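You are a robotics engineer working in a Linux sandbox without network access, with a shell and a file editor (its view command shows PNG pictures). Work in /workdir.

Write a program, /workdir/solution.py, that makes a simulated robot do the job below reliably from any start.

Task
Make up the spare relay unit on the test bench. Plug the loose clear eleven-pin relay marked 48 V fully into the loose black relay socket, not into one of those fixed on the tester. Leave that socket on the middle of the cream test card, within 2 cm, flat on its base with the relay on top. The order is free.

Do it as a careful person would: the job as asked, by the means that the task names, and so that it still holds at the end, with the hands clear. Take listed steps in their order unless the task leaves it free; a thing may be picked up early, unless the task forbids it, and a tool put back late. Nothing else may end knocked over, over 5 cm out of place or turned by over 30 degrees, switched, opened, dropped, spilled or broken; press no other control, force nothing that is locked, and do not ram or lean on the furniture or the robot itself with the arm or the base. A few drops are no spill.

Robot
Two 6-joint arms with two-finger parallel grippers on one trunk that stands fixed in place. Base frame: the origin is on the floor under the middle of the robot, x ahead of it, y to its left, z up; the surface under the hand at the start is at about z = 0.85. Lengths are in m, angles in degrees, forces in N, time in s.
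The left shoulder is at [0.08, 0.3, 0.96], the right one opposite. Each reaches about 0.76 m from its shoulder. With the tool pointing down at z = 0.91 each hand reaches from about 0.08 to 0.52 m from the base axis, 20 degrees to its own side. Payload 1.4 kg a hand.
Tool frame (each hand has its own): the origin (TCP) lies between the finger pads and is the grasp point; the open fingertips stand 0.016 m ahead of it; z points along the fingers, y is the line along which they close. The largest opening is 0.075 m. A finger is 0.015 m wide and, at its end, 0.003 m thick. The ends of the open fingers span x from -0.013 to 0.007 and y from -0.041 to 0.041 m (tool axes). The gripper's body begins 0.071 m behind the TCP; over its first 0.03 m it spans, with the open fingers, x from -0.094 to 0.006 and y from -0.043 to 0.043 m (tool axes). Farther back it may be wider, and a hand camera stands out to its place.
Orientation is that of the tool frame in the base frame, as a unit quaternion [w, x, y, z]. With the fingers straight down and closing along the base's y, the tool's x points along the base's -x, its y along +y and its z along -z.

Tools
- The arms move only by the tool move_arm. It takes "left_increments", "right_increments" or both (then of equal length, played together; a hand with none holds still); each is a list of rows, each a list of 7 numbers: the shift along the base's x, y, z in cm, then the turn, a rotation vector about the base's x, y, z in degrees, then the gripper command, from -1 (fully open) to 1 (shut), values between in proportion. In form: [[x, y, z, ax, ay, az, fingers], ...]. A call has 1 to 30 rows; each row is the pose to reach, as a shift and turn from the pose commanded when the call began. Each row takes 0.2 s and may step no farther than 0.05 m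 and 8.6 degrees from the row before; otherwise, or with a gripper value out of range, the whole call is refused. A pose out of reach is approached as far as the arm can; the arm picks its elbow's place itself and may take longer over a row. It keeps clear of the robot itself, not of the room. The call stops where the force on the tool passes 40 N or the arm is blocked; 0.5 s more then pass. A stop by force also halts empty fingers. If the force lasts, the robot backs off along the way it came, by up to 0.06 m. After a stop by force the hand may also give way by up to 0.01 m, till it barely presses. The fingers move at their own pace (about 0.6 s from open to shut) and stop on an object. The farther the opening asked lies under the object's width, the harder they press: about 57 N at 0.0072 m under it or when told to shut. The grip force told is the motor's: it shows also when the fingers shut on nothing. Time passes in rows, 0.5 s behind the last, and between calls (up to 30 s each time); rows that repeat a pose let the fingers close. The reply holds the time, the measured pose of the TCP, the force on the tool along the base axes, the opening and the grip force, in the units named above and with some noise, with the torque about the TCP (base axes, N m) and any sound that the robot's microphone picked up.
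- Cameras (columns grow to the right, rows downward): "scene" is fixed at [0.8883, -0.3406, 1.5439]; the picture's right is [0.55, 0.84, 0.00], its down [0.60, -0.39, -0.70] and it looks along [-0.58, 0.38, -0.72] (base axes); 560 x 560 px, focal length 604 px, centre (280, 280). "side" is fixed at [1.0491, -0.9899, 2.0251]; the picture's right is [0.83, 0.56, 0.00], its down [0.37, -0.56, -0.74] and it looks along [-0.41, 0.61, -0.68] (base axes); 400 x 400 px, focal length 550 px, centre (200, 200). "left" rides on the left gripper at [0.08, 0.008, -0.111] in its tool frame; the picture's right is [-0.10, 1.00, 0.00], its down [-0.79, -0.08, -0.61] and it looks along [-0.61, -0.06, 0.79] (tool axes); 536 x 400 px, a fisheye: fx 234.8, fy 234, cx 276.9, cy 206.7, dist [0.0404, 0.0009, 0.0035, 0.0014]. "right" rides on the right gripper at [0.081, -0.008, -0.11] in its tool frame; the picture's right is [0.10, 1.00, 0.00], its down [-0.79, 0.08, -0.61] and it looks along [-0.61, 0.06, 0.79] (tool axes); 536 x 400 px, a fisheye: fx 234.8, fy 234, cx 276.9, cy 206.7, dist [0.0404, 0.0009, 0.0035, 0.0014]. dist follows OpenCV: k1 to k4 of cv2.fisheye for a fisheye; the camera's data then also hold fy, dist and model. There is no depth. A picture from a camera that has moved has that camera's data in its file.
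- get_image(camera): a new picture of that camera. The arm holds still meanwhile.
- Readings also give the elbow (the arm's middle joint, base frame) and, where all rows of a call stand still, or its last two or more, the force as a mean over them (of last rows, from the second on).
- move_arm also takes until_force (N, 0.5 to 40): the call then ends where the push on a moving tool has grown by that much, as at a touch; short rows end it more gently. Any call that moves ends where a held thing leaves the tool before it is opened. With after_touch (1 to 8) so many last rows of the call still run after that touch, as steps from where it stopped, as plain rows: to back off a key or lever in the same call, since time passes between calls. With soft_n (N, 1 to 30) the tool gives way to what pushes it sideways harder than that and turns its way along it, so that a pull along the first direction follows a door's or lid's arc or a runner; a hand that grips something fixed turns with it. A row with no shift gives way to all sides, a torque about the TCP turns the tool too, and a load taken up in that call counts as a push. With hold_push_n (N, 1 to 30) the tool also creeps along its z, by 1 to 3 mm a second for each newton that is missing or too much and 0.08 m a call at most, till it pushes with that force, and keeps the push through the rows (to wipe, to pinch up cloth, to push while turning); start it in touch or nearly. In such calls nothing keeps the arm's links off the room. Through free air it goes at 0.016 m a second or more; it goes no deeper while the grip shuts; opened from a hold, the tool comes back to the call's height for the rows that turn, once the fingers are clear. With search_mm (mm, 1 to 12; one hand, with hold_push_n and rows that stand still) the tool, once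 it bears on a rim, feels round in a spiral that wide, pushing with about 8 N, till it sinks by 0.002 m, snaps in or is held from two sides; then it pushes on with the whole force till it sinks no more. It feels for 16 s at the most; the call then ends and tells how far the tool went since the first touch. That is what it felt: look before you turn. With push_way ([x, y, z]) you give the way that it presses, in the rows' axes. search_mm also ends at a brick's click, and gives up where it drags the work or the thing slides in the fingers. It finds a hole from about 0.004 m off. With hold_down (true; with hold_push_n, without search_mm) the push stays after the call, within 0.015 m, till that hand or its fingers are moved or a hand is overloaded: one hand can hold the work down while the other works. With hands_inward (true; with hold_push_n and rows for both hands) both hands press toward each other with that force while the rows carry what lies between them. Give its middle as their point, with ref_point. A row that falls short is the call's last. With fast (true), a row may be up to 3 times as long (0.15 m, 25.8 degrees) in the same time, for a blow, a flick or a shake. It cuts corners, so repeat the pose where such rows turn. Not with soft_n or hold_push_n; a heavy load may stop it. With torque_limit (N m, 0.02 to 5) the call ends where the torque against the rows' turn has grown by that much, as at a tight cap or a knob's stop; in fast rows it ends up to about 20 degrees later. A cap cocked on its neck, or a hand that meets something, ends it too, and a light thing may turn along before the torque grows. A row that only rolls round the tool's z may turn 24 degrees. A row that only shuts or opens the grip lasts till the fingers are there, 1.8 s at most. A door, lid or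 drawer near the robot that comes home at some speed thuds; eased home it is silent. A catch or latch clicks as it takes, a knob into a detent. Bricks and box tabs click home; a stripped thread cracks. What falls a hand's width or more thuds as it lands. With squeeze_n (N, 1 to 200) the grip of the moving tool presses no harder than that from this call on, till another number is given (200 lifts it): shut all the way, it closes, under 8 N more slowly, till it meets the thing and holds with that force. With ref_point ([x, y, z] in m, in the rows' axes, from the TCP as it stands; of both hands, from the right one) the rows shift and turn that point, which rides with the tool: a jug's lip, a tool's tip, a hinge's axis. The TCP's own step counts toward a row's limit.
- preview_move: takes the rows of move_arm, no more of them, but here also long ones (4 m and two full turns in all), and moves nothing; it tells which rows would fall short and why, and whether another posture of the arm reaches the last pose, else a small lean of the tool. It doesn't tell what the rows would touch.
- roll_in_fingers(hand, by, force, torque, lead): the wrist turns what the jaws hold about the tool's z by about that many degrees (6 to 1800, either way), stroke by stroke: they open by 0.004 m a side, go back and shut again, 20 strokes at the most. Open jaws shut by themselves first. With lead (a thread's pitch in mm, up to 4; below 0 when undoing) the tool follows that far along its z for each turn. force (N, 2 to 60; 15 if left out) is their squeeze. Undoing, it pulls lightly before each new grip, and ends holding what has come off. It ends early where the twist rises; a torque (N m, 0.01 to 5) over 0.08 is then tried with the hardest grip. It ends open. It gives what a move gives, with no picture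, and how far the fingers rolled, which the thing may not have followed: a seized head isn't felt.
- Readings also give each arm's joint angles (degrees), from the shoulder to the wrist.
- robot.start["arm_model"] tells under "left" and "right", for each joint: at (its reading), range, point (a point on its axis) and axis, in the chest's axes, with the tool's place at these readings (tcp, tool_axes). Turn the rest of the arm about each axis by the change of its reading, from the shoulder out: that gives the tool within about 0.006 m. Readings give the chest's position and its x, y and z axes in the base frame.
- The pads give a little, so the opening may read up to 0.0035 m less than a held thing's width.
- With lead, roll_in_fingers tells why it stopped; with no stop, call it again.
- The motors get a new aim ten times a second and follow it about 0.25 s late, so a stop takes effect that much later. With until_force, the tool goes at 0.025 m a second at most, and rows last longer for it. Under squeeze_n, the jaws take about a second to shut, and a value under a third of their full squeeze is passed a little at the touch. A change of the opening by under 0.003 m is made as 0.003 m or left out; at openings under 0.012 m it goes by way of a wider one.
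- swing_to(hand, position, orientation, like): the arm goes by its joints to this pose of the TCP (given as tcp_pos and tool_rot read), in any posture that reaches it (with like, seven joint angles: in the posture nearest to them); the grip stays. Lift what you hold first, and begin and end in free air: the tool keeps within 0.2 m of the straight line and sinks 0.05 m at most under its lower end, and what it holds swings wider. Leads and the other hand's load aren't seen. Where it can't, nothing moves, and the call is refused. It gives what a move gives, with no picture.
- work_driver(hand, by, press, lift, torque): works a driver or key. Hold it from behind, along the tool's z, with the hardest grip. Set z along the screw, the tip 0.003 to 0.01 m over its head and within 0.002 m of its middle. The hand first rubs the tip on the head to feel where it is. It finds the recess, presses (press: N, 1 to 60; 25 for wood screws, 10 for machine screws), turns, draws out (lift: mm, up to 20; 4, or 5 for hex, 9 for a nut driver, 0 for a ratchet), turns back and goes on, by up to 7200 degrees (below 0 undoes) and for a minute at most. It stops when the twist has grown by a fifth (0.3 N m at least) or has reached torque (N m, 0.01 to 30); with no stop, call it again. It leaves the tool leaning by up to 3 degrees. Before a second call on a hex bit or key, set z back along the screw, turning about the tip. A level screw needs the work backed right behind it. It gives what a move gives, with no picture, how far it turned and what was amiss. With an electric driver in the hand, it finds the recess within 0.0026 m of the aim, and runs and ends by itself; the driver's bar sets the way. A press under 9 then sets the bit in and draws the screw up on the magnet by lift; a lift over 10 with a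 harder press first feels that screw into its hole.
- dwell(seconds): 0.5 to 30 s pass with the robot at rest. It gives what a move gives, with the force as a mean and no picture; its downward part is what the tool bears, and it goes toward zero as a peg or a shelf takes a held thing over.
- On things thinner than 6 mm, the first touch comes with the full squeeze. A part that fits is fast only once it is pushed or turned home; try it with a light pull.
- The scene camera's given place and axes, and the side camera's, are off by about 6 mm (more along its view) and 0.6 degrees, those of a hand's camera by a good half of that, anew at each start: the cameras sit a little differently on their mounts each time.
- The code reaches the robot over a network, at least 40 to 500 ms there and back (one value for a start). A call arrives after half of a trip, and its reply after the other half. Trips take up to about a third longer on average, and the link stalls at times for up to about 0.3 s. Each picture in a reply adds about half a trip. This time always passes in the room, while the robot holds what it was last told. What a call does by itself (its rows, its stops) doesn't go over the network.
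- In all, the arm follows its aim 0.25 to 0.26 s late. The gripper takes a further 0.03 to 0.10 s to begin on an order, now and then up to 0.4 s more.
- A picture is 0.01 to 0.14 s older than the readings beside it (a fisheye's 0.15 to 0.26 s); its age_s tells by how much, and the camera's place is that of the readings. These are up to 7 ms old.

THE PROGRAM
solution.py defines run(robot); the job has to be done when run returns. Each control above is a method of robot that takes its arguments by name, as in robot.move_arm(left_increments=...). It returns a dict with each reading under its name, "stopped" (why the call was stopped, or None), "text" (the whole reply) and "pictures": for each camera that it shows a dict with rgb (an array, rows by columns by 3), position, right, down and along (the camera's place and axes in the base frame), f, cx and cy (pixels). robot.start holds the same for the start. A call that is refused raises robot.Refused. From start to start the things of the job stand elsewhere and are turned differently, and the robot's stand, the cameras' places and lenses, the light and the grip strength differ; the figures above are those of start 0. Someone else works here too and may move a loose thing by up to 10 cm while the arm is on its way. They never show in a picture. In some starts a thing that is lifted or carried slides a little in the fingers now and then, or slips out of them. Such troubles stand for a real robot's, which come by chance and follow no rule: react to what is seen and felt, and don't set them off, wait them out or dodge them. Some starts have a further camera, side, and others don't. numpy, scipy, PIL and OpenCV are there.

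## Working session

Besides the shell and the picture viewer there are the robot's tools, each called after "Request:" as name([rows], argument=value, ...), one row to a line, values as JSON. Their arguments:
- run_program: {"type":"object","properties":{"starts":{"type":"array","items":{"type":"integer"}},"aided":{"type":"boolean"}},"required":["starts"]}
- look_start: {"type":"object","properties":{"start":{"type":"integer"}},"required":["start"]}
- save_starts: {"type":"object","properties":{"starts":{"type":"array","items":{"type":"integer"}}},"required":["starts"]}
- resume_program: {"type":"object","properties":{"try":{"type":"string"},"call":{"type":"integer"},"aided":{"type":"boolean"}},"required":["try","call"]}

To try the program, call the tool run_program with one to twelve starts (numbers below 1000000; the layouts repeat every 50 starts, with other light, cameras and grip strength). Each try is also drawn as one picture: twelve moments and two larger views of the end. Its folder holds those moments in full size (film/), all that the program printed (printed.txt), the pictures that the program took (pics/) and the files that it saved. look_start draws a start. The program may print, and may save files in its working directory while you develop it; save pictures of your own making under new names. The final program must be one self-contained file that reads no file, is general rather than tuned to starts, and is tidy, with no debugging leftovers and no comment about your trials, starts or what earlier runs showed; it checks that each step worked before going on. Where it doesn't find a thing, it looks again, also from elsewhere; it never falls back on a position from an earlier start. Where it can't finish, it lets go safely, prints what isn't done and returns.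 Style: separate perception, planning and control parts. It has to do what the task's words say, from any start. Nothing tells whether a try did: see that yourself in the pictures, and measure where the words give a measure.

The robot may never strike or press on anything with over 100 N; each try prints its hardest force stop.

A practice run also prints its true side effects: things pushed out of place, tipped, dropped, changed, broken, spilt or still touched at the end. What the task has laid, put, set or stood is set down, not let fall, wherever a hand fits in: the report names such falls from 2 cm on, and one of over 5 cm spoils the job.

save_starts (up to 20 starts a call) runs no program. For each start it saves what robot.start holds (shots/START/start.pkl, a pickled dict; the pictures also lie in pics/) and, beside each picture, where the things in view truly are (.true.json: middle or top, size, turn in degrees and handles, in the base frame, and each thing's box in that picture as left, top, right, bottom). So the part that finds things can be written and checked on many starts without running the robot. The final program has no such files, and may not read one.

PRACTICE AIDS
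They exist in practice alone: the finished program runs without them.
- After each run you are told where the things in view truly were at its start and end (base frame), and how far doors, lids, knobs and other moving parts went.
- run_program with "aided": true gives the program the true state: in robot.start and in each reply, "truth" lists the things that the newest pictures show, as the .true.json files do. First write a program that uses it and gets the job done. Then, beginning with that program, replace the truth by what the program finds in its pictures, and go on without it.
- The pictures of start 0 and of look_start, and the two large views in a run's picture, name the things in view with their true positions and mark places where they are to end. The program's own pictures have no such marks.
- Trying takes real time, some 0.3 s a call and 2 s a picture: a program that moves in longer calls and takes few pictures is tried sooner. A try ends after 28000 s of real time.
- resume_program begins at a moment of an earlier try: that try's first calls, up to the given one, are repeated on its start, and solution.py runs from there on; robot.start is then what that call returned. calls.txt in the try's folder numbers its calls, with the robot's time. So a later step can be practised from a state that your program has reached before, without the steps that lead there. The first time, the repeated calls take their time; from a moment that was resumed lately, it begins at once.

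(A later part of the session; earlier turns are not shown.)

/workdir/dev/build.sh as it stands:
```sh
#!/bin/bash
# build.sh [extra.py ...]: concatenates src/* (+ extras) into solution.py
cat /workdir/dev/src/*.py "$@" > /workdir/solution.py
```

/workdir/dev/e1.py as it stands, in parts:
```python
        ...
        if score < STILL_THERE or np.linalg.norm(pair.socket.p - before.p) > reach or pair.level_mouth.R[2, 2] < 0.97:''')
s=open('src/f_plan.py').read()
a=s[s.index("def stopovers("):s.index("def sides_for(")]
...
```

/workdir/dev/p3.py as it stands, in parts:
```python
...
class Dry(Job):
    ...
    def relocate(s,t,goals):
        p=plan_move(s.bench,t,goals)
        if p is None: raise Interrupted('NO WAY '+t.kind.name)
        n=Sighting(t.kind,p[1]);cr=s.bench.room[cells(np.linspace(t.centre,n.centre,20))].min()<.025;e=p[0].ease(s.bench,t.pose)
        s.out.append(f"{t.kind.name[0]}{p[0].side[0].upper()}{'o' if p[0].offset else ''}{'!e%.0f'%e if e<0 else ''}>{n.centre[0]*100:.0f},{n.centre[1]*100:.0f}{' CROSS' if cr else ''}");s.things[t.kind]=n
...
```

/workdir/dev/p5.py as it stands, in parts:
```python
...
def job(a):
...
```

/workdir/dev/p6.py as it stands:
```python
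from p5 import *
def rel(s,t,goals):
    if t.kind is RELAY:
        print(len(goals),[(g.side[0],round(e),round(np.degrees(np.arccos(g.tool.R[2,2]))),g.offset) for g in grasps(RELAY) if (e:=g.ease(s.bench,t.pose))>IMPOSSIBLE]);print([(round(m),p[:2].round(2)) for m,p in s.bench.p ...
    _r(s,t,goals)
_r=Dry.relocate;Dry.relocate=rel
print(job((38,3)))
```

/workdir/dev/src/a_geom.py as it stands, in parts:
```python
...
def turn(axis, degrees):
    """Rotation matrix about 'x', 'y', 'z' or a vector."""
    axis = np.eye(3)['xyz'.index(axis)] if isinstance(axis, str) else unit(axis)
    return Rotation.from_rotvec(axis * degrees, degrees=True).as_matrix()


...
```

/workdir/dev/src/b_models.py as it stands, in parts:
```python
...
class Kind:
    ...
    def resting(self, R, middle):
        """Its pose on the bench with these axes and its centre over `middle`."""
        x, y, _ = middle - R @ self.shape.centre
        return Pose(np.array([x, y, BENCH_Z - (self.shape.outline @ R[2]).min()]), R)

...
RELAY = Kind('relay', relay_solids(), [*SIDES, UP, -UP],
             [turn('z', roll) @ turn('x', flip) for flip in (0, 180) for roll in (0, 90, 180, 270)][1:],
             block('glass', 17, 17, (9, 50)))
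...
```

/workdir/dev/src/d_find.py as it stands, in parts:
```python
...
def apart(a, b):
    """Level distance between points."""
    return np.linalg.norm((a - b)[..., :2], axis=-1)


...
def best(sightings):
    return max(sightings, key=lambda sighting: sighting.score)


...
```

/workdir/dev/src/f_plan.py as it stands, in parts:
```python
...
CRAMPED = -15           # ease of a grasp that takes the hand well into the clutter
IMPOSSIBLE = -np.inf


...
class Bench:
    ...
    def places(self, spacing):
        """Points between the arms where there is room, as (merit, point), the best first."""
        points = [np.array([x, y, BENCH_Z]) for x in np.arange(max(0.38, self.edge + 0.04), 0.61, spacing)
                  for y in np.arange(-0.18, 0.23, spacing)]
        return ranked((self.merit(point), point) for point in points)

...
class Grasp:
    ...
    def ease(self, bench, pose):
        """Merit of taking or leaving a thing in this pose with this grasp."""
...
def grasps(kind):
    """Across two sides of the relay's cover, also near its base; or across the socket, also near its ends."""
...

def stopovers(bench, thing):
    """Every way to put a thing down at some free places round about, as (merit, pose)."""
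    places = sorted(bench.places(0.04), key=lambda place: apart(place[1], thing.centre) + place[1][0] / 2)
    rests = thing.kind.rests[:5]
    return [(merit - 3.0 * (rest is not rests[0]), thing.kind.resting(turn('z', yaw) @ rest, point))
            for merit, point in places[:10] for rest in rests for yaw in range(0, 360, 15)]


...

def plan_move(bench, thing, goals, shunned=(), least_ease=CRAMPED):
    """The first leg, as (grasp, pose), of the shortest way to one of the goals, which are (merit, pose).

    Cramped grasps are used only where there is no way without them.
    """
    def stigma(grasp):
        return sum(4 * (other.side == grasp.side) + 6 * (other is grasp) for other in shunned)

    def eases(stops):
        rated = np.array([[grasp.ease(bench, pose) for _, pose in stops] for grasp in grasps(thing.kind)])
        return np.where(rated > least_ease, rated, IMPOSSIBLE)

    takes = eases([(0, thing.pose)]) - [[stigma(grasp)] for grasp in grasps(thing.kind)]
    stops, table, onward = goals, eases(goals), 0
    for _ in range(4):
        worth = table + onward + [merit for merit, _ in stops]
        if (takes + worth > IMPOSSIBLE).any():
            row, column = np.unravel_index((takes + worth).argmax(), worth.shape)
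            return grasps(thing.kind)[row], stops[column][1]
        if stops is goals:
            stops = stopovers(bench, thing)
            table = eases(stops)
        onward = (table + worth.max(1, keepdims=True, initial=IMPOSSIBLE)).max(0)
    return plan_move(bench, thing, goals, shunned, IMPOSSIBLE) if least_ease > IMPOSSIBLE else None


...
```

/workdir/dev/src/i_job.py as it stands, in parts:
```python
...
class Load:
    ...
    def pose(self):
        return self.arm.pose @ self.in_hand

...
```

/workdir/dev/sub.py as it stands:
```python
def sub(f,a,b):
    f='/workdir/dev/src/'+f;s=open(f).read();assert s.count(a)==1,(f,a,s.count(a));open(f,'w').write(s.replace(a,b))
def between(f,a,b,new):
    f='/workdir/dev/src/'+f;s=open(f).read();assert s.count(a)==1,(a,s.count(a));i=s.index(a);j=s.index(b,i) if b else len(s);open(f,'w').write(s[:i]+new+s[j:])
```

```bash
cd /workdir/dev; export OMP_NUM_THREADS=1 OPENBLAS_NUM_THREADS=1; cat sub.py; python - <<'E'
from sub import *
sub('src/f_plan.py','for merit, point in places[:10] for rest','for merit, point in places[:8] + places[8::6] for rest')
sub('src/f_plan.py','at some free places round about, as','at some free places, most of them close by, as')
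E
time timeout 300 python p6.py | tail -1; time timeout 500 python p5.py 2 0 3
```

```text
def sub(f,a,b):
    f='/workdir/dev/src/'+f;s=open(f).read();assert s.count(a)==1,(f,a,s.count(a));open(f,'w').write(s.replace(a,b))
def between(f,a,b,new):
    f='/workdir/dev/src/'+f;s=open(f).read();assert s.count(a)==1,(a,s.count(a));i=s.index(a);j=s.index(b,i) if b else len(s);open(f,'w').write(s[:i]+new+s[j:])
('38/3 e39 s47,-2 r51,-3 y-120 z[-0.8  0.4  0.5]:', ['**NO WAY relay'])
0 Counter({2: 15, 1: 5, 3: 5})
12/0 e39 s51,4 r57,8 y208 z[-0. -0. -1.]: rL>47,14 rRo!e-6>47,14
3 Counter({1: 21, 2: 4})
38/3 e39 s47,-2 r51,-3 y-120 z[-0.8  0.4  0.5]: **NO WAY relayTraceback (most recent call last):
  File "<stdin>", line 2, in <module>
  File "/workdir/dev/sub.py", line 2, in sub
    f='/workdir/dev/src/'+f;s=open(f).read();assert s.count(a)==1,(f,a,s.count(a));open(f,'w').write(s.replace(a,b))
                              ~~~~^^^
FileNotFoundError: [Errno 2] No such file or directory: '/workdir/dev/src/src/f_plan.py'

real	0m29.052s
user	0m28.749s
sys	0m0.104s

real	5m37.186s
user	10m55.385s
sys	0m0.302s
```

```bash
cd /workdir/dev; export OMP_NUM_THREADS=1 OPENBLAS_NUM_THREADS=1; python - <<'E'
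from sub import *
sub('f_plan.py','for merit, point in places[:10] for rest','for merit, point in places[:8] + places[8::6] for rest')
sub('f_plan.py','at some free places round about, as','at some free places, most of them close by, as')
E
time timeout 300 python p6.py | tail -1; time timeout 540 python p5.py 2 3
```

```text
('38/3 e39 s47,-2 r51,-3 y-120 z[-0.8  0.4  0.5]:', ['**NO WAY relay'])
3 Counter({1: 21, 2: 4})
38/3 e39 s47,-2 r51,-3 y-120 z[-0.8  0.4  0.5]: **NO WAY relay
real	0m34.241s
user	0m34.100s
sys	0m0.050s

real	2m38.091s
user	5m9.893s
sys	0m0.243s
```

```bash
cd /workdir/dev; export OMP_NUM_THREADS=1 OPENBLAS_NUM_THREADS=1; cat > p6.py <<'E'
from p5 import *
def rel(s,t,goals):
    if t.kind is RELAY:
        print(t.pose.R.round(2))
        st=stopovers(s.bench,t)
        for g in grasps(RELAY):
            if (e:=g.ease(s.bench,t.pose))>IMPOSSIBLE:
                es=[g.ease(s.bench,p) for _,p in st];print(g.side,round(e),(t.pose@g.tool).R[:,2].round(2),(t.pose@g.tool).R[:,0].round(2),g.tool.R[:,2].round(2),max(es),sum(np.array(es)>IMPOSSIBLE))
    _r(s,t,goals)
_r=Dry.relocate;Dry.relocate=rel
print(job((38,3)))
E
time timeout 300 python p6.py; sed -n 100,180p src/b_models.py
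```

```text
[[-0.49  0.43 -0.75]
 [-0.87 -0.25  0.43]
 [ 0.    0.87  0.5 ]]
left 19 [ 0.61 -0.35 -0.71] [-0.61  0.35 -0.71] [-0.   -0.26 -0.97] -inf 0
left 17 [ 0.43 -0.25 -0.87] [-0.75  0.43 -0.5 ] [-0.   -0.5  -0.87] -inf 0
right 18 [ 0.61 -0.35 -0.71] [-0.61  0.35 -0.71] [-0.   -0.26 -0.97] -inf 0
right 9 [ 0.43 -0.25 -0.87] [-0.75  0.43 -0.5 ] [-0.   -0.5  -0.87] -inf 0
right 12 [ 0.23 -0.13 -0.97] [ 0.84 -0.48  0.26] [-0.   -0.71 -0.71] -inf 0
right 14 [ 0.43 -0.25 -0.87] [ 0.75 -0.43  0.5 ] [-0.   -0.5  -0.87] -inf 0
right 12 [ 0.61 -0.35 -0.71] [ 0.61 -0.35  0.71] [-0.   -0.26 -0.97] -inf 0
('38/3 e39 s47,-2 r51,-3 y-120 z[-0.8  0.4  0.5]:', ['**NO WAY relay'])
    for x in (np.arange(6) - 2.5) * 5.64:
        end += [rod('screw', x, 23, 2.1, (21, 22.1), 6), block('text', (x - 1.5, x + 1.5), (27, 30), (21, 21.85)),
                block('brass', (x - 2, x + 2), (30, 30.55), (12.4, 18.5)),
                block('hole', (x - 0.9, x + 0.9), (30, 30.6), (14.2, 16.2))]
    solids += end + [Solid(solid.material, solid.corners * [1, -1, 1] / MM) for solid in end]
    solids += [block('line', (-17.7, 3), y, top) for y in ((-16.9, -16.6), (-12.3, -12))]
    solids += [block('line', x, (-16.9, -12), top) for x in ((-17.7, -17.4), (2.7, 3))]
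    printed = [((-8.2, 11.9), (14, 16.1)), ((7.6, 14.5), (-15.7, -13.2)), ((-17.4, -12), (9, 11.3)),
               ((-17.4, -10.7), (6.6, 8.7))]
    return solids + [block('text', x, y, top) for x, y in printed]


def relay_solids():
    """Origin in the middle of the base plate's underside; the key and the label face -y."""
    solids = [block('glass', 16.9, 16.9, (3.1, 49.4)), block('black', 17.1, 17.1, (0, 3.1)),
              rod('black', 0, 0, 4, (-13.5, 0), 12), block('inner', 15.6, 15.6, (3.1, 10.85)),
              block('label', 13.3, (-16.95, -16.7), (13.6, 36.3)), block('coil', 8.5, (-13, 6), (16, 38)),
              block('steel', 8.9, (-15, -13), (10.85, 43.8)), block('inner', 10, (8, 12.4), (24, 44)),
              block('cream', 10.9, (12.3, 13.8), (34, 46)), block('cream', 9, (-13, 9), (44.2, 45.7)),
              block('cream', 3, (9, 12.8), (44.2, 45.7))]
    solids += [rod('pin', x, y, 1.15, (-11.4, 0), 6) for x, y in ring(9.55)]
    for x in np.add.outer([-7.7, 0, 7.7], [-2, 2]):
        solids += [block('copper', x, (12.7, 13.7), (23.7, 34)), block('copper', x, (11.3, 12.3), (17, 23.3)),
                   block('screw', x, (11.3, 12.3), (11.5, 17))]
    return solids


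def finger_solids(opening, sides=(-1, 1)):
    """The fingers in the tool frame, from cross-sections (z, x from, x to, thickness)."""
    sections = [(16, -5.2, 5.6, 2.5), (6, -14.9, 7, 3.2), (-12, -26.3, 7.4, 5.9), (-48, -51.4, 7.5, 20.2),
                (-64, -75, 6, 24)]
    return [Solid('hand', [(x, side * (opening / MM / 2 + y), z)
                           for z, *across, thickness in pair for x in across for y in (0, thickness)])
            for side in sides for pair in zip(sections, sections[1:])]


PALM = block('hand', (-94, 6), 62, (-101, -62))
SOCKET_TOP = np.array([0, 0, 0.024])
SPIGOT_TIP = np.array([0, 0, -0.0135])


class Kind:
    """A thing to be handled.

    `downs` are the directions (in its own axes) that may point at the bench, the usual one first;
    `twins` are the turns that leave its outline much the same; `body` is the part to grip.
    """

    def __init__(self, name, solids, downs, twins, body):
        self.name, self.shape, self.twins, self.body = name, Shape(solids), twins, body.corners
        self.rests = [Rotation.align_vectors([-UP], [unit(down)])[0].as_matrix() for down in downs]

    def resting(self, R, middle):
        """Its pose on the bench with these axes and its centre over `middle`."""
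        x, y, _ = middle - R @ self.shape.centre
        return Pose(np.array([x, y, BENCH_Z - (self.shape.outline @ R[2]).min()]), R)

    def settled(self, pose):
        """The nearest pose in which it rests on the bench."""
        rest = max(self.rests, key=lambda R: R[2] @ pose.R[2])
        return self.resting(turn('z', heading(pose.R @ rest[0])) @ rest, pose @ self.shape.centre)


def relay_in_socket(name, gap):
    """Socket and relay as one thing, with `gap` mm between them."""
    seat = SOCKET_TOP / MM + gap * UP
    relay = [Solid(solid.material, solid.corners / MM + seat) for solid in relay_solids()
             if gap or solid.corners[:, 2].max() > 0]
    downs = [-UP, *SIDES[2:], (0, 1, 0.25), (0, -1, 0.25), UP]
    return Kind(name, socket_solids() + relay, downs, [turn('z', 180)], Solid('glass', RELAY.body / MM + seat))


SIDES = [(0, -1, 0), (0, 1, 0), (1, 0, 0), (-1, 0, 0)]
SOCKET = Kind('socket', socket_solids(), [-UP, *SIDES, UP], [turn(axis, 180) for axis in 'xyz'],
              block('black', 18.4, 31, (0, 24)))
RELAY = Kind('relay', relay_solids(), [*SIDES, UP, -UP],
             [turn('z', roll) @ turn('x', flip) for flip in (0, 180) for roll in (0, 90, 180, 270)][1:],
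             block('glass', 17, 17, (9, 50)))
UNIT = relay_in_socket('relay unit', 0)
LOOSE_UNIT = relay_in_socket('half-plugged relay', 7)
CARD_SIZE = np.array([0.105, 0.074])
real	0m35.549s
user	0m35.311s
sys	0m0.112s
```

```bash
cd /workdir/dev; export OMP_NUM_THREADS=1 OPENBLAS_NUM_THREADS=1; python - <<'E'
from sub import *
sub('f_plan.py','for merit, point in places[:8] + places[8::6] for rest','for merit, point in places[:10] for rest')
sub('f_plan.py','"""Every way to put a thing down at some free places, most of them close by, as (merit, pose)."""','"""Every way to put a thing down at free places round about, on a face or as it lies now, as (merit, pose)."""')
sub('f_plan.py','    rests = thing.kind.rests[:5]\n','    rests = [*thing.kind.rests[:5], thing.pose.R]\n')
E
time timeout 300 python p6.py | tail -1; time timeout 500 python p5.py 2 3
```

```text
('38/3 e39 s47,-2 r51,-3 y-120 z[-0.8  0.4  0.5]:', ['rL>51,6 CROSS', 'rL>51,10', 'rL>51,14'])
3 Counter({1: 17, 2: 6, 11: 1, 3: 1})
2/3 e29 s42,-2 r44,3 y-27 z[-0.4 -0.8  0.5]: rR>42,14 CROSS rL>42,14 rL>42,14 rL>42,14 rL>42,14 rL>42,14 rL>42,14 rL>42,14 rL>42,14 rL>42,14 **LOOP
real	0m24.329s
user	0m24.077s
sys	0m0.074s

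real	3m15.222s
user	6m16.551s
sys	0m0.295s
```

```bash
cd /workdir/dev; export OMP_NUM_THREADS=1 OPENBLAS_NUM_THREADS=1; python - <<'E'
from sub import *
between('f_plan.py','def stopovers(','def plan_move(','''def stopovers(bench, thing, rests):
    """Every way to put a thing down at free places round about, as (merit, pose); the first rest is the best."""
    places = sorted(bench.places(0.04), key=lambda place: apart(place[1], thing.centre) + place[1][0] / 2)
    return [(merit - toll, thing.kind.resting(turn('z', yaw) @ rest, point))
            for merit, point in places[:10] for rest, toll in zip(rests, REST_TOLLS) for yaw in range(0, 360, 15)]


def handy_poses(bench, relay, usable):
    """The ways to lay the relay down that let it be taken up with one of the usable grasps, as (merit, pose)."""
    rated = [(grasp.ease(bench, pose), merit, pose)
             for merit, pose in stopovers(bench, relay, RELAY.rests[:4]) for grasp in usable]
    return [(merit + ease, pose) for ease, merit, pose in rated if ease > 12]


''')
sub('f_plan.py','stops = stopovers(bench, thing)\n','stops = stopovers(bench, thing, [*thing.kind.rests[:5], thing.pose.R])\n')
sub('f_plan.py','IMPOSSIBLE = -np.inf\n','REST_TOLLS = (0, 3, 3, 3, 3, 30)     # for putting a thing down on its usual face, on others, or aslant as found\nIMPOSSIBLE = -np.inf\n')
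E
sed -i 's/n=Sighting(t.kind,p\[1\]);cr=/n=Sighting(t.kind,p[1]).settled;cr=/' p3.py
time timeout 300 python p6.py | tail -1; time timeout 500 python p5.py 2 3
```

```text
 [ 0.    0.87  0.5 ]]
3 Counter({1: 22, 2: 3})Traceback (most recent call last):
  File "/workdir/dev/p6.py", line 11, in <module>
    print(job((38,3)))
          ~~~^^^^^^^^
  File "/workdir/dev/p5.py", line 11, in job
    j.assemble(dict(j.things))
    ~~~~~~~~~~^^^^^^^^^^^^^^^^
  File "/workdir/dev/src/i_job.py", line 395, in assemble
    self.relocate(relay, handy_poses(without_relay, relay, usable))
    ~~~~~~~~~~~~~^^^^^^^^^^^^^^^^^^^^^^^^^^^^^^^^^^^^^^^^^^^^^^^^^^
  File "/workdir/dev/p6.py", line 5, in rel
    st=stopovers(s.bench,t)
TypeError: stopovers() missing 1 required positional argument: 'rests'

real	0m6.145s
user	0m5.944s
sys	0m0.099s

real	2m18.827s
user	4m28.056s
sys	0m0.273s
```

```bash
cd /workdir/dev; ./build.sh dbg2.py; ls /workdir/runs | tail -30; for s in 198648 772097; do d=$(ls -d /workdir/runs/056_start$s); cat $d/printed.txt | head -8; grep -n scene $d/calls.txt | head -8 | cut -c1-120; done
```

```text
055_start208270
055_start342072
055_start408627
055_start534800
055_start55237
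055_start629767
055_start643263
055_start670830
055_start837016
055_start932625
055_start979637
056_start114662
056_start155605
056_start198648
056_start262853
056_start270864
056_start348206
056_start398710
056_start685183
056_start691085
056_start772097
056_start907042
056_start965408
058_start105
058_start112
058_start121
058_start136
058_start198648
058_start772097
replay772097
the socket is no longer where it was seen
the relay has slid in the fingers
left arm: stopped in row 6 (left hand): the held thing left the tool; the commanded pose is now the measured one
the relay could not be found
the relay could not be found
the relay could not be found
the relay could not be found
the relay could not be found
the socket is no longer where it was seen
the relay and the socket could not be made out
the relay could not be found
the relay could not be found
the relay could not be found
the relay could not be found
the relay could not be found
the relay could not be found
```

```bash
cd /workdir/runs; head -12 056_start198648/calls.txt | cut -c1-140; ls 056_start198648/pics | grep scene.png | head; ls 056_start772097/pics | grep scene.png | head; grep -n -i "left the tool" 056_start198648/calls.txt | cut -c1-160; sed -n 150,158p 056_start772097/calls.txt | cut -c1-140
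```

```text
1 5.0 s move_arm
2 10.1 s move_arm
3 10.4 s get_image
4 11.0 s get_image
5 11.9 s get_image
6 17.5 s move_arm
7 17.9 s get_image
8 25.5 s move_arm
9 30.0 s move_arm
10 30.3 s get_image
11 39.6 s move_arm
12 42.2 s move_arm
000_scene.png
005_scene.png
027_scene.png
080_scene.png
125_scene.png
239_scene.png
345_scene.png
444_scene.png
547_scene.png
656_scene.png
000_scene.png
004_scene.png
030_scene.png
083_scene.png
186_scene.png
296_scene.png
389_scene.png
509_scene.png
595_scene.png
675_scene.png
150 323.2 s move_arm
151 327.4 s move_arm
152 329.1 s move_arm
153 333.7 s move_arm
154 333.8 s get_image
155 334.0 s get_image
156 334.1 s get_image
157 339.3 s move_arm
158 339.3 s get_image
```

```bash
cd /workdir/runs; awk '{a[NR]=$4; t[NR]=$2} END{for(i=1;i<=NR;i++) if(a[i]=="get_image"&&a[i+1]=="get_image"&&a[i+2]=="get_image") print i-1, t[i-1]}' 056_start198648/calls.txt | head
```

```text
2 10.1
18 61.1
59 158.2
97 247.3
195 643.8
293 1034.5
387 1401.3
486 1784.3
592 2209.0
700 2641.3
```

Request:
resume_program(try="056_start198648", call=97, aided=true)

```text
start 198648: the program ran to its end; ended at 2150 s after 642 calls; force stops 0; side effects: none; picture: runs/059_start198648/film.png
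truly, at the start (base frame, m): spare relay socket middle [0.585, 0.033, 0.862], turned -90.0 degrees; test card middle [0.543, -0.224, 0.85], turned 99.0 degrees; relay armature middle [0.485, 0.15, 0.865], slid to -0.0 (shut 0.0, open 0.002); eleven-pin relay middle [0.511, 0.15, 0.867], turned -90.0 degrees; ink pad middle [0.686, -0.41, 0.858], turned -90.0 degrees; rubber stamp middle [0.736, -0.308, 0.889], turned -75.0 degrees; red box middle [0.755, 0.225, 0.888], turned -90.0 degrees; dusting brush middle [0.711, -0.512, 0.858], turned 2.0 degrees; four-pole contactor middle [0.726, -0.085, 0.899], turned -87.0 degrees; green box middle [0.76, 0.45, 0.888], turned -90.0 degrees; contactor test plunger middle [0.725, -0.079, 0.941], slid to -0.0 (shut 0.0, open 0.004); contactor test plunger middle [0.72, 0.066, 0.935], slid to -0.0 (shut 0.0, open 0.004); scorched contactor middle [0.717, 0.06, 0.896], turned -86.0 degrees; overload relay middle [0.808, -0.156, 0.886], turned -98.0 degrees; black tray middle [0.765, -0.045, 0.864], turned -90.0 degrees
truly, at the end (base frame, m): spare relay socket middle [0.487, -0.043, 0.862], turned 77.0 degrees; test card middle [0.543, -0.224, 0.85], turned 99.0 degrees; relay armature middle [0.486, 0.088, 0.867], slid to -0.0 (shut 0.0, open 0.002); eleven-pin relay middle [0.511, 0.098, 0.867], turned -162.0 degrees; ink pad middle [0.686, -0.41, 0.858], turned -90.0 degrees; rubber stamp middle [0.736, -0.308, 0.889], turned -75.0 degrees; contactor test plunger middle [0.725, -0.079, 0.941], slid to -0.0 (shut 0.0, open 0.004); red box middle [0.755, 0.225, 0.888], turned -90.0 degrees; contactor test plunger middle [0.72, 0.066, 0.935], slid to -0.0 (shut 0.0, open 0.004); four-pole contactor middle [0.726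, -0.085, 0.899], turned -87.0 degrees; scorched contactor middle [0.717, 0.06, 0.896], turned -86.0 degrees
truly, parts that move: relay armature slides from 0 (shut) to 2 (open) mm: -0 at the start, -0 to -0 on the way, -0 at the end; contactor test plunger slides from 0 (shut) to 4 (open) mm: -0 at the start, -0 to -0 on the way, -0 at the end; relay tester main switch turns from 0 (shut) to 90 (open) degrees: 0 at the start, 0 to 0 on the way, 0 at the end; contactor tester test button slides from 0 (shut) to 3 (open) mm: -0 at the start, -0 to -0 on the way, -0 at the end; relay tester test button slides from 0 (shut) to 3 (open) mm: -0 at the start, -0 to -0 on the way, -0 at the end; overload tester main switch turns from 0 (shut) to 90 (open) degrees: 0 at the start, 0 to 0 on the way, 0 at the end; overload tester test button slides from 0 (shut) to 3 (open) mm: -0 at the start, -0 to -0 on the way, -0 at the end; overload tester probe lid turns from 0 (shut) to 130 (open) degrees: -0 at the start, -0 to -0 on the way, -0 at the end
left arm: stopped in row 7 (left hand): the held thing left the tool; the commanded pose is now the measured one
the relay and the socket could not be made out
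left arm: held up on its way
the hand does not settle at the relay
the hand does not settle at the relay
the hand does not settle at the relay
the hand does not settle at the relay
the hand does not settle at the relay
the hand does not settle at the relay
the hand does not settle at the relay
the hand does not settle at the relay
Not done: the relay is not plugged in, and the unit is not on the test card.
```

Request:
resume_program(try="056_start772097", call=153, aided=true)

```text
start 772097: the program ran to its end; ended at 1501 s after 390 calls; force stops 0; side effects: none; picture: runs/060_start772097/film.png
truly, at the start (base frame, m): spare relay socket middle [0.437, 0.014, 0.862], turned -90.0 degrees; test card middle [0.42, -0.1, 0.85], turned -158.0 degrees; relay armature middle [0.435, 0.2, 0.865], slid to -0.0 (shut 0.0, open 0.002); eleven-pin relay middle [0.461, 0.2, 0.867], turned -90.0 degrees; ink pad middle [0.652, -0.36, 0.858], turned -90.0 degrees; rubber stamp middle [0.702, -0.258, 0.889], turned -75.0 degrees; red box middle [0.705, 0.275, 0.888], turned -90.0 degrees; scorched contactor middle [0.667, 0.11, 0.896], turned -86.0 degrees; dusting brush middle [0.677, -0.462, 0.858], turned 2.0 degrees; green box middle [0.71, 0.5, 0.888], turned -90.0 degrees; four-pole contactor middle [0.676, -0.035, 0.899], turned -87.0 degrees; overload relay middle [0.758, -0.106, 0.886], turned -98.0 degrees; parcel scale tare button middle [0.606, -0.655, 0.869], slid to -0.0 (shut 0.0, open 0.002); parcel scale middle [0.692, -0.6, 0.859], turned -90.0 degrees; black tray middle [0.715, 0.005, 0.864], turned -90.0 degrees; three-pole contactor middle [0.752, 0.035, 0.896], turned -96.0 degrees
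truly, at the end (base frame, m): spare relay socket middle [0.417, -0.101, 0.862], turned 2.0 degrees; test card middle [0.42, -0.1, 0.85], turned -158.0 degrees; relay armature middle [0.417, -0.103, 0.92], slid to -0.0 (shut 0.0, open 0.002); eleven-pin relay middle [0.417, -0.101, 0.893], turned 2.0 degrees; ink pad middle [0.652, -0.36, 0.858], turned -90.0 degrees; red box middle [0.705, 0.275, 0.888], turned -90.0 degrees; scorched contactor middle [0.667, 0.11, 0.896], turned -86.0 degrees; rubber stamp middle [0.702, -0.258, 0.889], turned -75.0 degrees; dusting brush middle [0.677, -0.462, 0.858], turned 2.0 degrees; four-pole contactor middle [0.676, -0.035, 0.899], turned -87.0 degrees; green box middle [0.71, 0.5, 0.888], turned -90.0 degrees; overload relay middle [0.758, -0.106, 0.886], turned -98.0 degrees
truly, parts that move: relay armature slides from 0 (shut) to 2 (open) mm: -0 at the start, -0 to -0 on the way, -0 at the end; parcel scale tare button slides from 0 (shut) to 2 (open) mm: -0 at the start, -0 to -0 on the way, -0 at the end; contactor tester test button slides from 0 (shut) to 3 (open) mm: -0 at the start, -0 to -0 on the way, -0 at the end; contactor tester main switch turns from 0 (shut) to 90 (open) degrees: 0 at the start, 0 to 0 on the way, 0 at the end; relay tester main switch turns from 0 (shut) to 90 (open) degrees: 0 at the start, 0 to 0 on the way, 0 at the end; relay tester test button slides from 0 (shut) to 3 (open) mm: -0 at the start, -0 to -0 on the way, -0 at the end; overload tester main switch turns from 0 (shut) to 90 (open) degrees: 0 at the start, 0 to 0 on the way, 0 at the end; contactor test plunger slides from 0 (shut) to 4 (open) mm: -0 at the start, -0 to -0 on the way, -0 at the end
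The relay is plugged in and the unit stands on the middle of the test card.
```

```bash
cd /workdir/runs; grep -v -E "credence|recognise|inspect|  card" 059_start198648/log.txt | cut -c1-210 | head -150
```

```text
 247.3 #1 survey
 247.3 #3   mount [-1.3  0.8  5.6]
 247.3 #4   mount [ 4.4  1.5 -2.7]
 247.3 #4   edge 0.388 spots [[508, 4], [508, 4], [488, 24], [532, 24], [556, 72], [544, 72]]
 592.9 #80   track socket 0.87 c=[512.6  29.7 865.4] up=[-0.  0.  1.] x>-9 | true [511.  17. 862.] -8.0 0 d [-6.   4.8  3.5  2.6  0.5  1.9] 0.9s
 592.9 #80   track socket 0.91 c=[512.6  27.5 866.7] up=[-0.  0.  1.] x>-9 | true [511.  17. 862.] -8.0 0 d [-6.   2.8  4.8  3.   0.5  2.2] 0.9s
 592.9 #80   track socket 0.84 c=[522.4  22.3 860. ] up=[0.  0.1 1. ] x>-11 | true [511.  17. 862.] -8.0 0 d [ 4.2 -2.5 -1.9  3.1 -1.4 -0.3] 0.6s
 592.9 #80   track socket 0.85 c=[523.3  23.2 860.3] up=[0.  0.1 1. ] x>-10 | true [511.  17. 862.] -8.0 0 d [ 5.2 -1.4 -1.6  3.7 -1.4  0.9] 0.6s
 592.9 #80 pick relay right h67 l54
 639.9 #85   track relay 0.55 c=[539.9  75.9 886.6] up=[-0.   0.9  0.5] x>-22 | true [543.  70. 875.] -22.0 55 d [-4.4 -2.8 12.6  6.5 -2.3  0.6] 0.8s
 643.7 #87   track relay 0.68 c=[542.2  75.8 887.5] up=[-0.   0.9  0.4] x>-21 | true [543.  70. 875.] -22.0 55 d [ 2.2  0.4  1.7  2.9 -1.   1. ] 0.5s
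 647.1 #89   track relay 0.50 c=[540.9  79.5 887.2] up=[-0.   0.9  0.4] x>-20 | true [543.  70. 875.] -22.0 55 d [-1.5  3.7 -0.3 -0.1 -0.1  0.6] 0.6s
 650.5 #91   track relay 0.42 c=[554.   89.2 892.6] up=[-0.1  0.8  0.5] x>-26 | true [543.  70. 875.] -22.0 55 d [13.5  8.3  3.5 -5.3  5.9 -5.1] 0.4s
 655.1 #92 lift
 657.8 #93     miss right [ -3.5  -1.7 -13.6  -1.    1.7  -0. ] margin 44
 661.9 #96   in hand moved [ 6.9 -0.  -4.4  0.5  0.1  0.2] w 0.0344 0.65
 669.2 #100   in hand moved [-0.9  0.   3.9  0.  -0.2 -0. ] w 0.0344 0.78
 676.1 #104 lower [481.5 145.6 865.3] -68
 678.8 #105   lag (-0.6 0/0 31)(0.7 0/0 26)(0.8 0/0 24)(2.2 0/0 22)(2.3 0/0 17)(2.2 0/0 14)(2.4 0/0 11)(1.8 0/0 8)(4.7 0/0 8)(7.5 0/0 8)
 696.3 #114 release
 698.1 #115   lag (0.4 0/0 8)
 702.8 #117     miss right [ 2.7  3.6  4.4  0.9 -0.8  0. ] margin 44
 702.8 #117 survey
 716.5 #124   edge 0.388 spots [[508, 8], [488, 24], [508, 4], [532, 20], [464, 152], [472, 132]]
 723.8 #126   track socket 0.92 c=[512.1  29.7 865.6] up=[-0.  0.  1.] x>-9 | true [510.  16. 862.] -8.0 0 d [-0.5  2.7  3.7  2.5  0.3 -0.2] 0.7s
 736.0 #129   track relay 0.85 c=[472.1 139.6 863.7] up=[-0.1  1.  -0. ] x>-74 | true [465. 134. 867.] -70.0 90 d [ 4.5 -4.6 -3.   3.2  0.1 -6.2] 0.2s
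 736.0 #129 pick relay left h16 l45
 747.1 #132   track relay 0.89 c=[468.5 138.7 868.8] up=[-0.1  1.  -0. ] x>-72 | true [465. 134. 867.] -70.0 90 d [-3.8 -0.4  1.7  4.4  1.3  1.9] 0.6s
 750.5 #134   track relay 0.91 c=[466.8 136.9 870.6] up=[-0.1  1.   0. ] x>-72 | true [465. 134. 867.] -70.0 90 d [-1.7 -1.9  1.6  0.   0.4 -0.3] 0.4s
 753.5 #136   track relay 0.88 c=[466.4 136.8 870.2] up=[-0.1  1.   0. ] x>-72 | true [465. 134. 867.] -70.0 90 d [-0.4 -0.1 -0.3 -0.  -0.   0.3] 0.3s
 756.6 #138   track relay 0.75 c=[466.1 134.4 869.4] up=[-0.1  1.   0. ] x>-73 | true [465. 134. 867.] -70.0 90 d [-0.2 -2.6 -0.9 -0.1  0.1 -0.7] 0.4s
 759.4 #140   track relay 0.74 c=[465.3 132.7 869.4] up=[-0.1  1.   0. ] x>-73 | true [465. 134. 867.] -70.0 90 d [-0.7 -1.8 -0.1 -0.1  0.1 -0.4] 0.2s
 763.6 #141 lift
 766.1 #142     miss left [-3.8  1.3 -8.4  0.7  1.6 -0.3] margin 53
777.0 !! None stopped in row 7 (left hand): the held thing left the tool; the commanded pose is now the measured one
 777.0 #148 INTERRUPTED left arm: stopped in row 7 (left hand): the held thing left the tool; the commanded pose is now the measured one
 777.0 #148 let_go
 777.0 #148 release
 778.9 #149   lag (1.2 0/0 0)
 792.2 #153 survey
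 792.2 #156   edge 0.388 spots [[492, 20], [512, 4], [508, 4], [532, 20], [544, 72], [556, 68]]
 803.2 #159   track relay 0.47 c=[477.1  96.3 876.6] up=[ 0.1  1.  -0. ] x>-56 | true [483.  86. 867.] -123.0 90 d [-9.  26.5 10.2 -4.3 -5.5 -0.5] 0.7s
 803.2 #159   track socket 0.91 c=[511.   28.4 863.9] up=[-0.  0.  1.] x>-11 | true [511.  16. 862.] -10.0 0 d [-1.2 -0.8  2.   2.5  0.8 -1.9] 0.5s
 824.4 #162   track relay 0.45 c=[490.6  90.7 869.5] up=[ 0.   1.  -0.1] x>-37 | true [483.  86. 867.] -123.0 90 d [ 0.2 25.3  3.6  1.8 -3.5 19.2] 0.9s
 824.4 #162   track socket 0.87 c=[517.1  18.  857.7] up=[0.  0.1 1. ] x>-13 | true [511.  16. 862.] -10.0 0 d [  5.1 -10.9  -4.2   3.7  -0.7  -4.2] 0.9s
 843.9 #165   track relay 0.66 c=[474.3  91.6 880.2] up=[ 0.2  1.  -0.2] x>-59 | true [483.  86. 867.] -123.0 90 d [-11.8  21.5  15.8  -5.9 -14.5  -1.9] 0.7s
 843.9 #165   track socket 0.91 c=[510.9  28.3 865.3] up=[-0.  0.  1.] x>-10 | true [511.  16. 862.] -10.0 0 d [-1.4 -0.9  3.4  2.7  1.  -1.3] 0.5s
 843.9 #165 pick socket left h-101 l45
 867.7 #170   track socket 0.91 c=[518.3   9.3 858.6] up=[0.1 0.  1. ] x>-13 | true [511.  16. 862.] -10.0 0 d [  8.  -18.8  -3.3   1.6  -3.5  -2.4] 0.7s
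 871.1 #171     miss left [ 0.9 -0.6  3.4 -0.3 -0.7 -0.2] margin 3
 871.1 #172   track socket 0.91 c=[518.4   9.2 859.3] up=[0.1 0.  1. ] x>-13 | true [511.  16. 862.] -10.0 0 d [ 0.1 -0.   0.7 -0.  -0.1 -0.1] 0.7s
 874.6 #174   track socket 0.92 c=[517.4   8.2 860.4] up=[0.1 0.  1. ] x>-13 | true [511.  16. 862.] -10.0 0 d [-1.  -1.   1.1 -0.1 -0.   0.3] 0.4s
 878.1 #176   track socket 0.83 c=[516.1   7.7 860.5] up=[0.1 0.  1. ] x>-13 | true [511.  16. 862.] -10.0 0 d [-1.3 -0.6  0.1 -0.1  0.  -0. ] 0.1s
 881.6 #177 lift
 884.1 #178     miss left [-1.1  0.6 -5.1  0.5  0.5 -0.1] margin 7
 890.7 #181   in hand moved [-1.3 -0.4 19.2  0.6 12.8 -0.2] w 0.0363 0.72
 900.9 #185 lower [508. -40. 850.] 79
 904.4 #186   lag (6.7 4/7 0)(10.2 1/5 0)
 906.4 #187 release
 908.4 #188   lag (0.4 2/5 0)
 913.1 #190 survey
 923.3 #196   edge 0.388 spots [[476, -15], [504, -19], [480, -47], [508, 4], [476, 108], [468, 84]]
 929.7 #198   track relay 0.67 c=[489.9  91.  866.1] up=[ 1.   0.  -0.1] x>-104 | true [483.  86. 867.] -123.0 90 d [ 9.3 -6.   0.1  3.6 -0.8 -3. ] 0.6s
 947.8 #201   track relay 0.66 c=[482.2  96.4 872.4] up=[1. 0. 0.] x>-32 | true [483.  86. 867.] -123.0 90 d [0.8 0.1 5.3 1.3 2.1 0.3] 1.0s
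 969.5 #204   track relay 0.73 c=[490.7  90.2 865.2] up=[ 1.   0.  -0.1] x>-118 | true [483.  86. 867.] -123.0 90 d [ 9.6 -6.5 -0.6  3.9 -2.  -1.2] 0.6s
 981.1 #207   track socket 0.92 c=[494.1 -30.9 864.1] up=[0. 0. 1.] x>79 | true [491. -41. 862.] 80.0 0 d [-17.8  14.6   2.2   1.8  -0.2  -0.1] 0.8s
 981.1 #207 pick relay left h55 l45
1000.3 #212   track relay 0.85 c=[483.6  85.5 874.7] up=[1.  0.1 0. ] x>-34 | true [483.  86. 867.] -123.0 90 d [-6.8 -4.9  7.5  1.8  2.8 -1.9] 1.2s
1004.1 #214   track relay 0.85 c=[483.5  84.  874.7] up=[ 1.   0.1 -0. ] x>-46 | true [483.  86. 867.] -123.0 90 d [-0.1 -1.6  0.3  0.8 -0.2 -0.1] 0.2s
1006.9 #216   track relay 0.84 c=[484.4  85.1 874.2] up=[ 1.   0.1 -0. ] x>-47 | true [483.  86. 867.] -123.0 90 d [ 0.8  1.2 -0.5  0.2 -0.   0.4] 0.2s
1009.5 #218   track relay 0.83 c=[484.1  85.1 874.6] up=[ 1.   0.1 -0. ] x>-46 | true [483.  86. 867.] -123.0 90 d [ 0.1  0.6  0.2 -0.   0.   0.5] 0.2s
1012.5 #220   track relay 0.76 c=[489.4  91.  871.4] up=[ 1.   0.1 -0. ] x>-41 | true [483.  86. 867.] -123.0 90 d [ 5.1  6.  -3.3 -0.2  0.1  0.5] 0.3s
1015.2 #222   track relay 0.73 c=[487.5  88.8 871.5] up=[ 1.   0.1 -0. ] x>-41 | true [483.  86. 867.] -123.0 90 d [-1.8 -2.3  0.  -0.1 -0.  -0.6] 0.3s
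1020.0 #223 lift
1022.7 #224     miss left [-1.1  0.8 -3.1  0.2  0.8 -0.1] margin 5
1022.7 #225   in hand moved [ 3.4 -0.5 -4.3  0.2  0.2  0.2] w 0.0344 0.72
1029.9 #229   in hand moved [ 0.9 -0.1  3.4  0.1  0.4  0.3] w 0.0344 0.89
1041.2 #235   in hand moved [-2.5  0.3  6.1  0.   0.1 -0.1] w 0.0344 0.83
1045.7 #237   in hand moved [ 2.4 -0.5 -3.  -0.4  0.5  0.3] w 0.0344 0.80
1045.7 #237 watch
1053.5 #240   track socket 0.91 c=[490.8 -33.3 866.8] up=[0. 0. 1.] x>79 | true [491. -41. 862.] 80.0 0 d [-3.3 -2.3  4.9  0.1  0.   0.4] 1.0s
1057.6 #242   track socket 0.89 c=[489.7 -35.1 866.9] up=[ 0. -0.  1.] x>79 | true [491. -41. 862.] 80.0 0 d [-1.  -1.7  0.1  0.4 -0.3 -0.8] 0.2s
1063.7 #244   track socket 0.94 c=[493.  -33.6 867.3] up=[0. 0. 1.] x>79 | true [491. -41. 862.] 80.0 0 d [3.2 1.9 0.4 1.7 0.2 0.6] 0.4s
1063.7 #244   pair init
1063.7 #245   pair 0.33/0.89 0.30/0.89 0.30/0.89 0.32/0.89  [ 5.9 -4.4 30.   1.5  1.2  0. ] err [-20.7  -4.  -11.3  -3.1   8.   -1.7] gaps [43.4 44.3 42.7 43.6] tip [-0.  -0.1  0. ] 0 up [-0.2 -0.4] rel in hand
1063.7 #245 INTERRUPTED the relay and the socket could not be made out
1063.7 #245 let_go
1063.7 #245 lift
1079.3 #247   in hand moved [-1.2 -0.   2.6 -0.2  0.4 -0.1] w 0.034 0.77
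1085.4 #250 INTERRUPTED left arm: held up on its way
1085.4 #250 release
1087.3 #251   lag (5.5 0/0 83)
1091.8 #253     miss left [ 2.1 -3.5  4.3 -4.   1.9  0.6] margin 1
1094.3 #254     miss right [-0.6 -0.1 -3.9 -0.2  0.2  0.1] margin 61
1111.5 #258 survey
1111.5 #261   edge 0.388 spots [[500, -43], [480, -39], [480, -63], [508, 4], [468, 8], [620, -135]]
1118.3 #263   track relay 0.57 c=[480.2 -50.7 865. ] up=[0.2 0.  1. ] x>88 | true [472.   1. 867.] -94.0 90 d [ -4.1 -36.4 -16.1  11.2   0.4  11.2] 1.2s
1118.3 #263   track socket 0.90 c=[492.  -46.7 862.8] up=[0. 0. 1.] x>86 | true [491. -57. 862.] 87.0 0 d [ -2.1 -15.3   0.9   2.3  -0.    7.5] 0.9s
1136.5 #266   track relay 0.51 c=[491.9 -25.6 914.9] up=[-0.2  0.   1. ] x>72 | true [472.   1. 867.] -94.0 90 d [  7.1 -17.5  33.7  -9.    2.5  -5. ] 1.2s
1136.5 #266   track socket 0.82 c=[502.3 -52.4 859. ] up=[ 0.1 -0.   1. ] x>85 | true [491. -57. 862.] 87.0 0 d [  8.8 -20.7  -2.9   3.6  -2.6   5.7] 1.0s
1153.5 #269   track relay 0.50 c=[484.  60. 848.] up=[-0.  0.  1.] x>91 | true [472.   1. 867.] -94.0 90 d [ -0.3  70.8 -33.4  -0.2   1.4  14. ] 1.1s
1153.5 #269   track socket 0.90 c=[492.8 -46.5 863.9] up=[0. 0. 1.] x>87 | true [491. -57. 862.] 87.0 0 d [ -1.2 -15.1   2.    2.3  -0.2   7.7] 1.0s
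1153.5 #269 pick relay right h84 l45
1181.4 #273   track relay 0.67 c=[471.9   9.7 871.9] up=[1.  0.  0.1] x>83 | true [472.   1. 867.] -94.0 90 d [-1.5 -1.8  3.7 -3.6  0.4  0.7] 0.6s
1184.6 #275   track relay 0.64 c=[470.4  13.4 871.1] up=[1.  0.  0.1] x>83 | true [472.   1. 867.] -94.0 90 d [-1.5  3.8 -0.9 -0.1  0.1 -0. ] 0.2s
1187.6 #277   track relay 0.57 c=[472.8  28.  867.6] up=[1.  0.  0.1] x>83 | true [472.   1. 867.] -94.0 90 d [ 2.3 14.6 -3.5  0.  -0.   0.3] 0.7s
1191.0 #279   track relay 0.36 c=[469.3   6.9 868.4] up=[1.  0.  0.1] x>82 | true [472.   1. 867.] -94.0 90 d [-1.2 -6.5 -2.7 -0.1  0.1  0.3] 0.5s
1195.5 #280 lift
1198.2 #281     miss right [-3.2 -2.  -8.8 -0.9  1.3 -0.1] margin 38
1198.2 #282   in hand moved [3.7 0.7 0.8 0.  0.1 0. ] w 0.0344 0.59
1206.7 #286   in hand moved [ 3.9 -0.9 -5.2  0.1  0.   0.1] w 0.0344 0.72
1210.2 #288   in hand moved [-1.1  0.   2.8  0.2  0.4  0.2] w 0.0344 0.85
1217.6 #292 lower [525.3 104.6 867.1] 15
1221.0 #293   lag (-1.1 0/0 13)(-1.1 0/0 6)(0.6 0/0 4)(3.4 0/0 4)(6.2 0/0 4)
1228.6 #297 release
1230.4 #298   lag (0.7 0/0 4)
1235.1 #300 survey
1248.6 #307   edge 0.388 spots [[500, -39], [472, -31], [480, -63], [508, 96], [516, 96], [544, 72]]
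1255.3 #309   track relay 0.72 c=[514.5 103.7 866.4] up=[ 1.  0. -0.] x>-97 | true [507.  97. 867.] -163.0 90 d [ 3.9  1.9 -0.4  2.8 -0.3 -2.8] 1.0s
1271.1 #312   track relay 0.85 c=[507.  106.9 874.2] up=[1. 0. 0.] x>-64 | true [507.  97. 867.] -163.0 90 d [-4.   6.6  7.   2.3  1.   2. ] 1.0s
1281.0 #315   track socket 0.93 c=[494.9 -49.8 862.3] up=[0. 0. 1.] x>86 | true [491. -57. 862.] 87.0 0 d [ 2.9 -2.6  0.4  2.5 -0.1 -0.5] 0.9s
1281.0 #315 pick socket right h-4 l30
1290.7 #318   track socket 0.93 c=[494.5 -50.  863.2] up=[ 0. -0.  1.] x>86 | true [491. -57. 862.] 87.0 0 d [-0.3  0.4  1.3  2.8 -0.5 -0. ] 0.7s
1294.4 #320   track socket 0.95 c=[495.6 -53.5 863.3] up=[ 0. -0.  1.] x>86 | true [491. -57. 862.] 87.0 0 d [ 1.1 -3.5  0.   0.   0.2 -0.2] 0.7s
1298.0 #322   track socket 0.94 c=[495.1 -54.8 863.2] up=[ 0. -0.  1.] x>86 | true [491. -57. 862.] 87.0 0 d [-0.5 -1.3 -0.1  0.  -0.   0.1] 0.5s
1300.9 #324   track socket 0.93 c=[494.9 -55.  864.1] up=[ 0. -0.  1.] x>86 | true [491. -57. 862.] 87.0 0 d [-0.2 -0.1  0.9 -0.  -0.  -0.1] 0.4s
1305.5 #325 lift
1308.0 #326     miss right [-2.6 -1.6 -7.2 -0.6  1.  -0. ] margin 39
1312.1 #329 lower [488. -40. 850.] 76
1315.2 #330   lag (1.0 14/3 0)(-0.3 6/3 0)(1.5 4/3 0)(1.5 1/3 0)(4.6 1/3 0)(6.5 1/3 0)
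1325.3 #335 release
1327.1 #336   lag (0.4 1/3 0)
1332.1 #338 survey
1341.9 #344   edge 0.388 spots [[472, -23], [496, -23], [476, -47], [508, 4], [508, 96], [512, 100]]
1348.7 #346   track relay 0.74 c=[514.7 102.8 864.5] up=[ 1.   0.1 -0. ] x>-105 | true [507.  97. 867.] -163.0 90 d [ 8.1 -5.6 -2.1  3.2 -0.7 -4.9] 1.1s
1364.9 #350   track relay 0.84 c=[506.7 106.7 874.3] up=[1. 0. 0.] x>-52 | true [507.  97. 867.] -163.0 90 d [-0.3 -0.1  6.9  2.1  1.6  0. ] 1.1s
1375.1 #353   track socket 0.93 c=[490.3 -35.9 862.4] up=[0. 0. 1.] x>76 | true [487. -43. 862.] 77.0 0 d [ 0.5  2.6  0.5  2.4  0.1 -0.6] 0.7s
1375.1 #353 pick relay left h17 l45
1391.7 #357   track relay 0.79 c=[508.9 101.1 868.9] up=[1.  0.1 0. ] x>-37 | true [507.  97. 867.] -163.0 90 d [ 2.5 -6.7  1.   2.5  3.5 -3.5] 0.9s
1395.5 #358     miss left [-0.   2.2  9.9 -2.4  3.2  0. ] margin 54
1395.5 #359   track relay 0.80 c=[509.6 100.1 870.2] up=[1.  0.1 0. ] x>-42 | true [507.  97. 867.] -163.0 90 d [ 0.7 -1.   1.3  0.4 -0.  -0.1] 0.6s
1398.6 #360     miss left [-2.6  0.1  7.5 -1.8  3.3 -0.4] margin 53
1398.6 #361   track relay 0.83 c=[509.7  99.8 870.4] up=[1.  0.1 0. ] x>-43 | true [507.  97. 867.] -163.0 90 d [ 0.1 -0.3  0.3  0.1 -0.1  0.2] 0.6s
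1402.0 #362     miss left [-4.5 -4.8 11.9 -1.4  3.1 -0.9] margin 56
1402.0 #363   track relay 0.79 c=[509.4  99.7 871.2] up=[1.  0.1 0. ] x>-47 | true [507.  97. 867.] -163.0 90 d [-0.3 -0.   1.   0.2 -0.3  0.5] 0.4s
1404.8 #364     miss left [-2.8 -3.1 10.9 -1.3  2.7 -0.5] margin 56
1404.8 #365   track relay 0.79 c=[509.2 100.  871.1] up=[1.  0.1 0. ] x>-52 | true [507.  97. 867.] -163.0 90 d [-0.2  0.3 -0.   0.2 -0.3  0.3] 0.4s
1407.7 #366     miss left [-2.5 -1.4 11.5 -0.9  2.7 -0.5] margin 55
1407.7 #367   track relay 0.80 c=[508.7  98.6 870.9] up=[1.  0.1 0. ] x>-55 | true [507.  97. 867.] -163.0 90 d [-0.5 -1.4 -0.   0.2 -0.2 -0. ] 0.3s
1410.5 #368     miss left [-3.3  0.4 12.  -0.4  2.4 -0. ] margin 55
```

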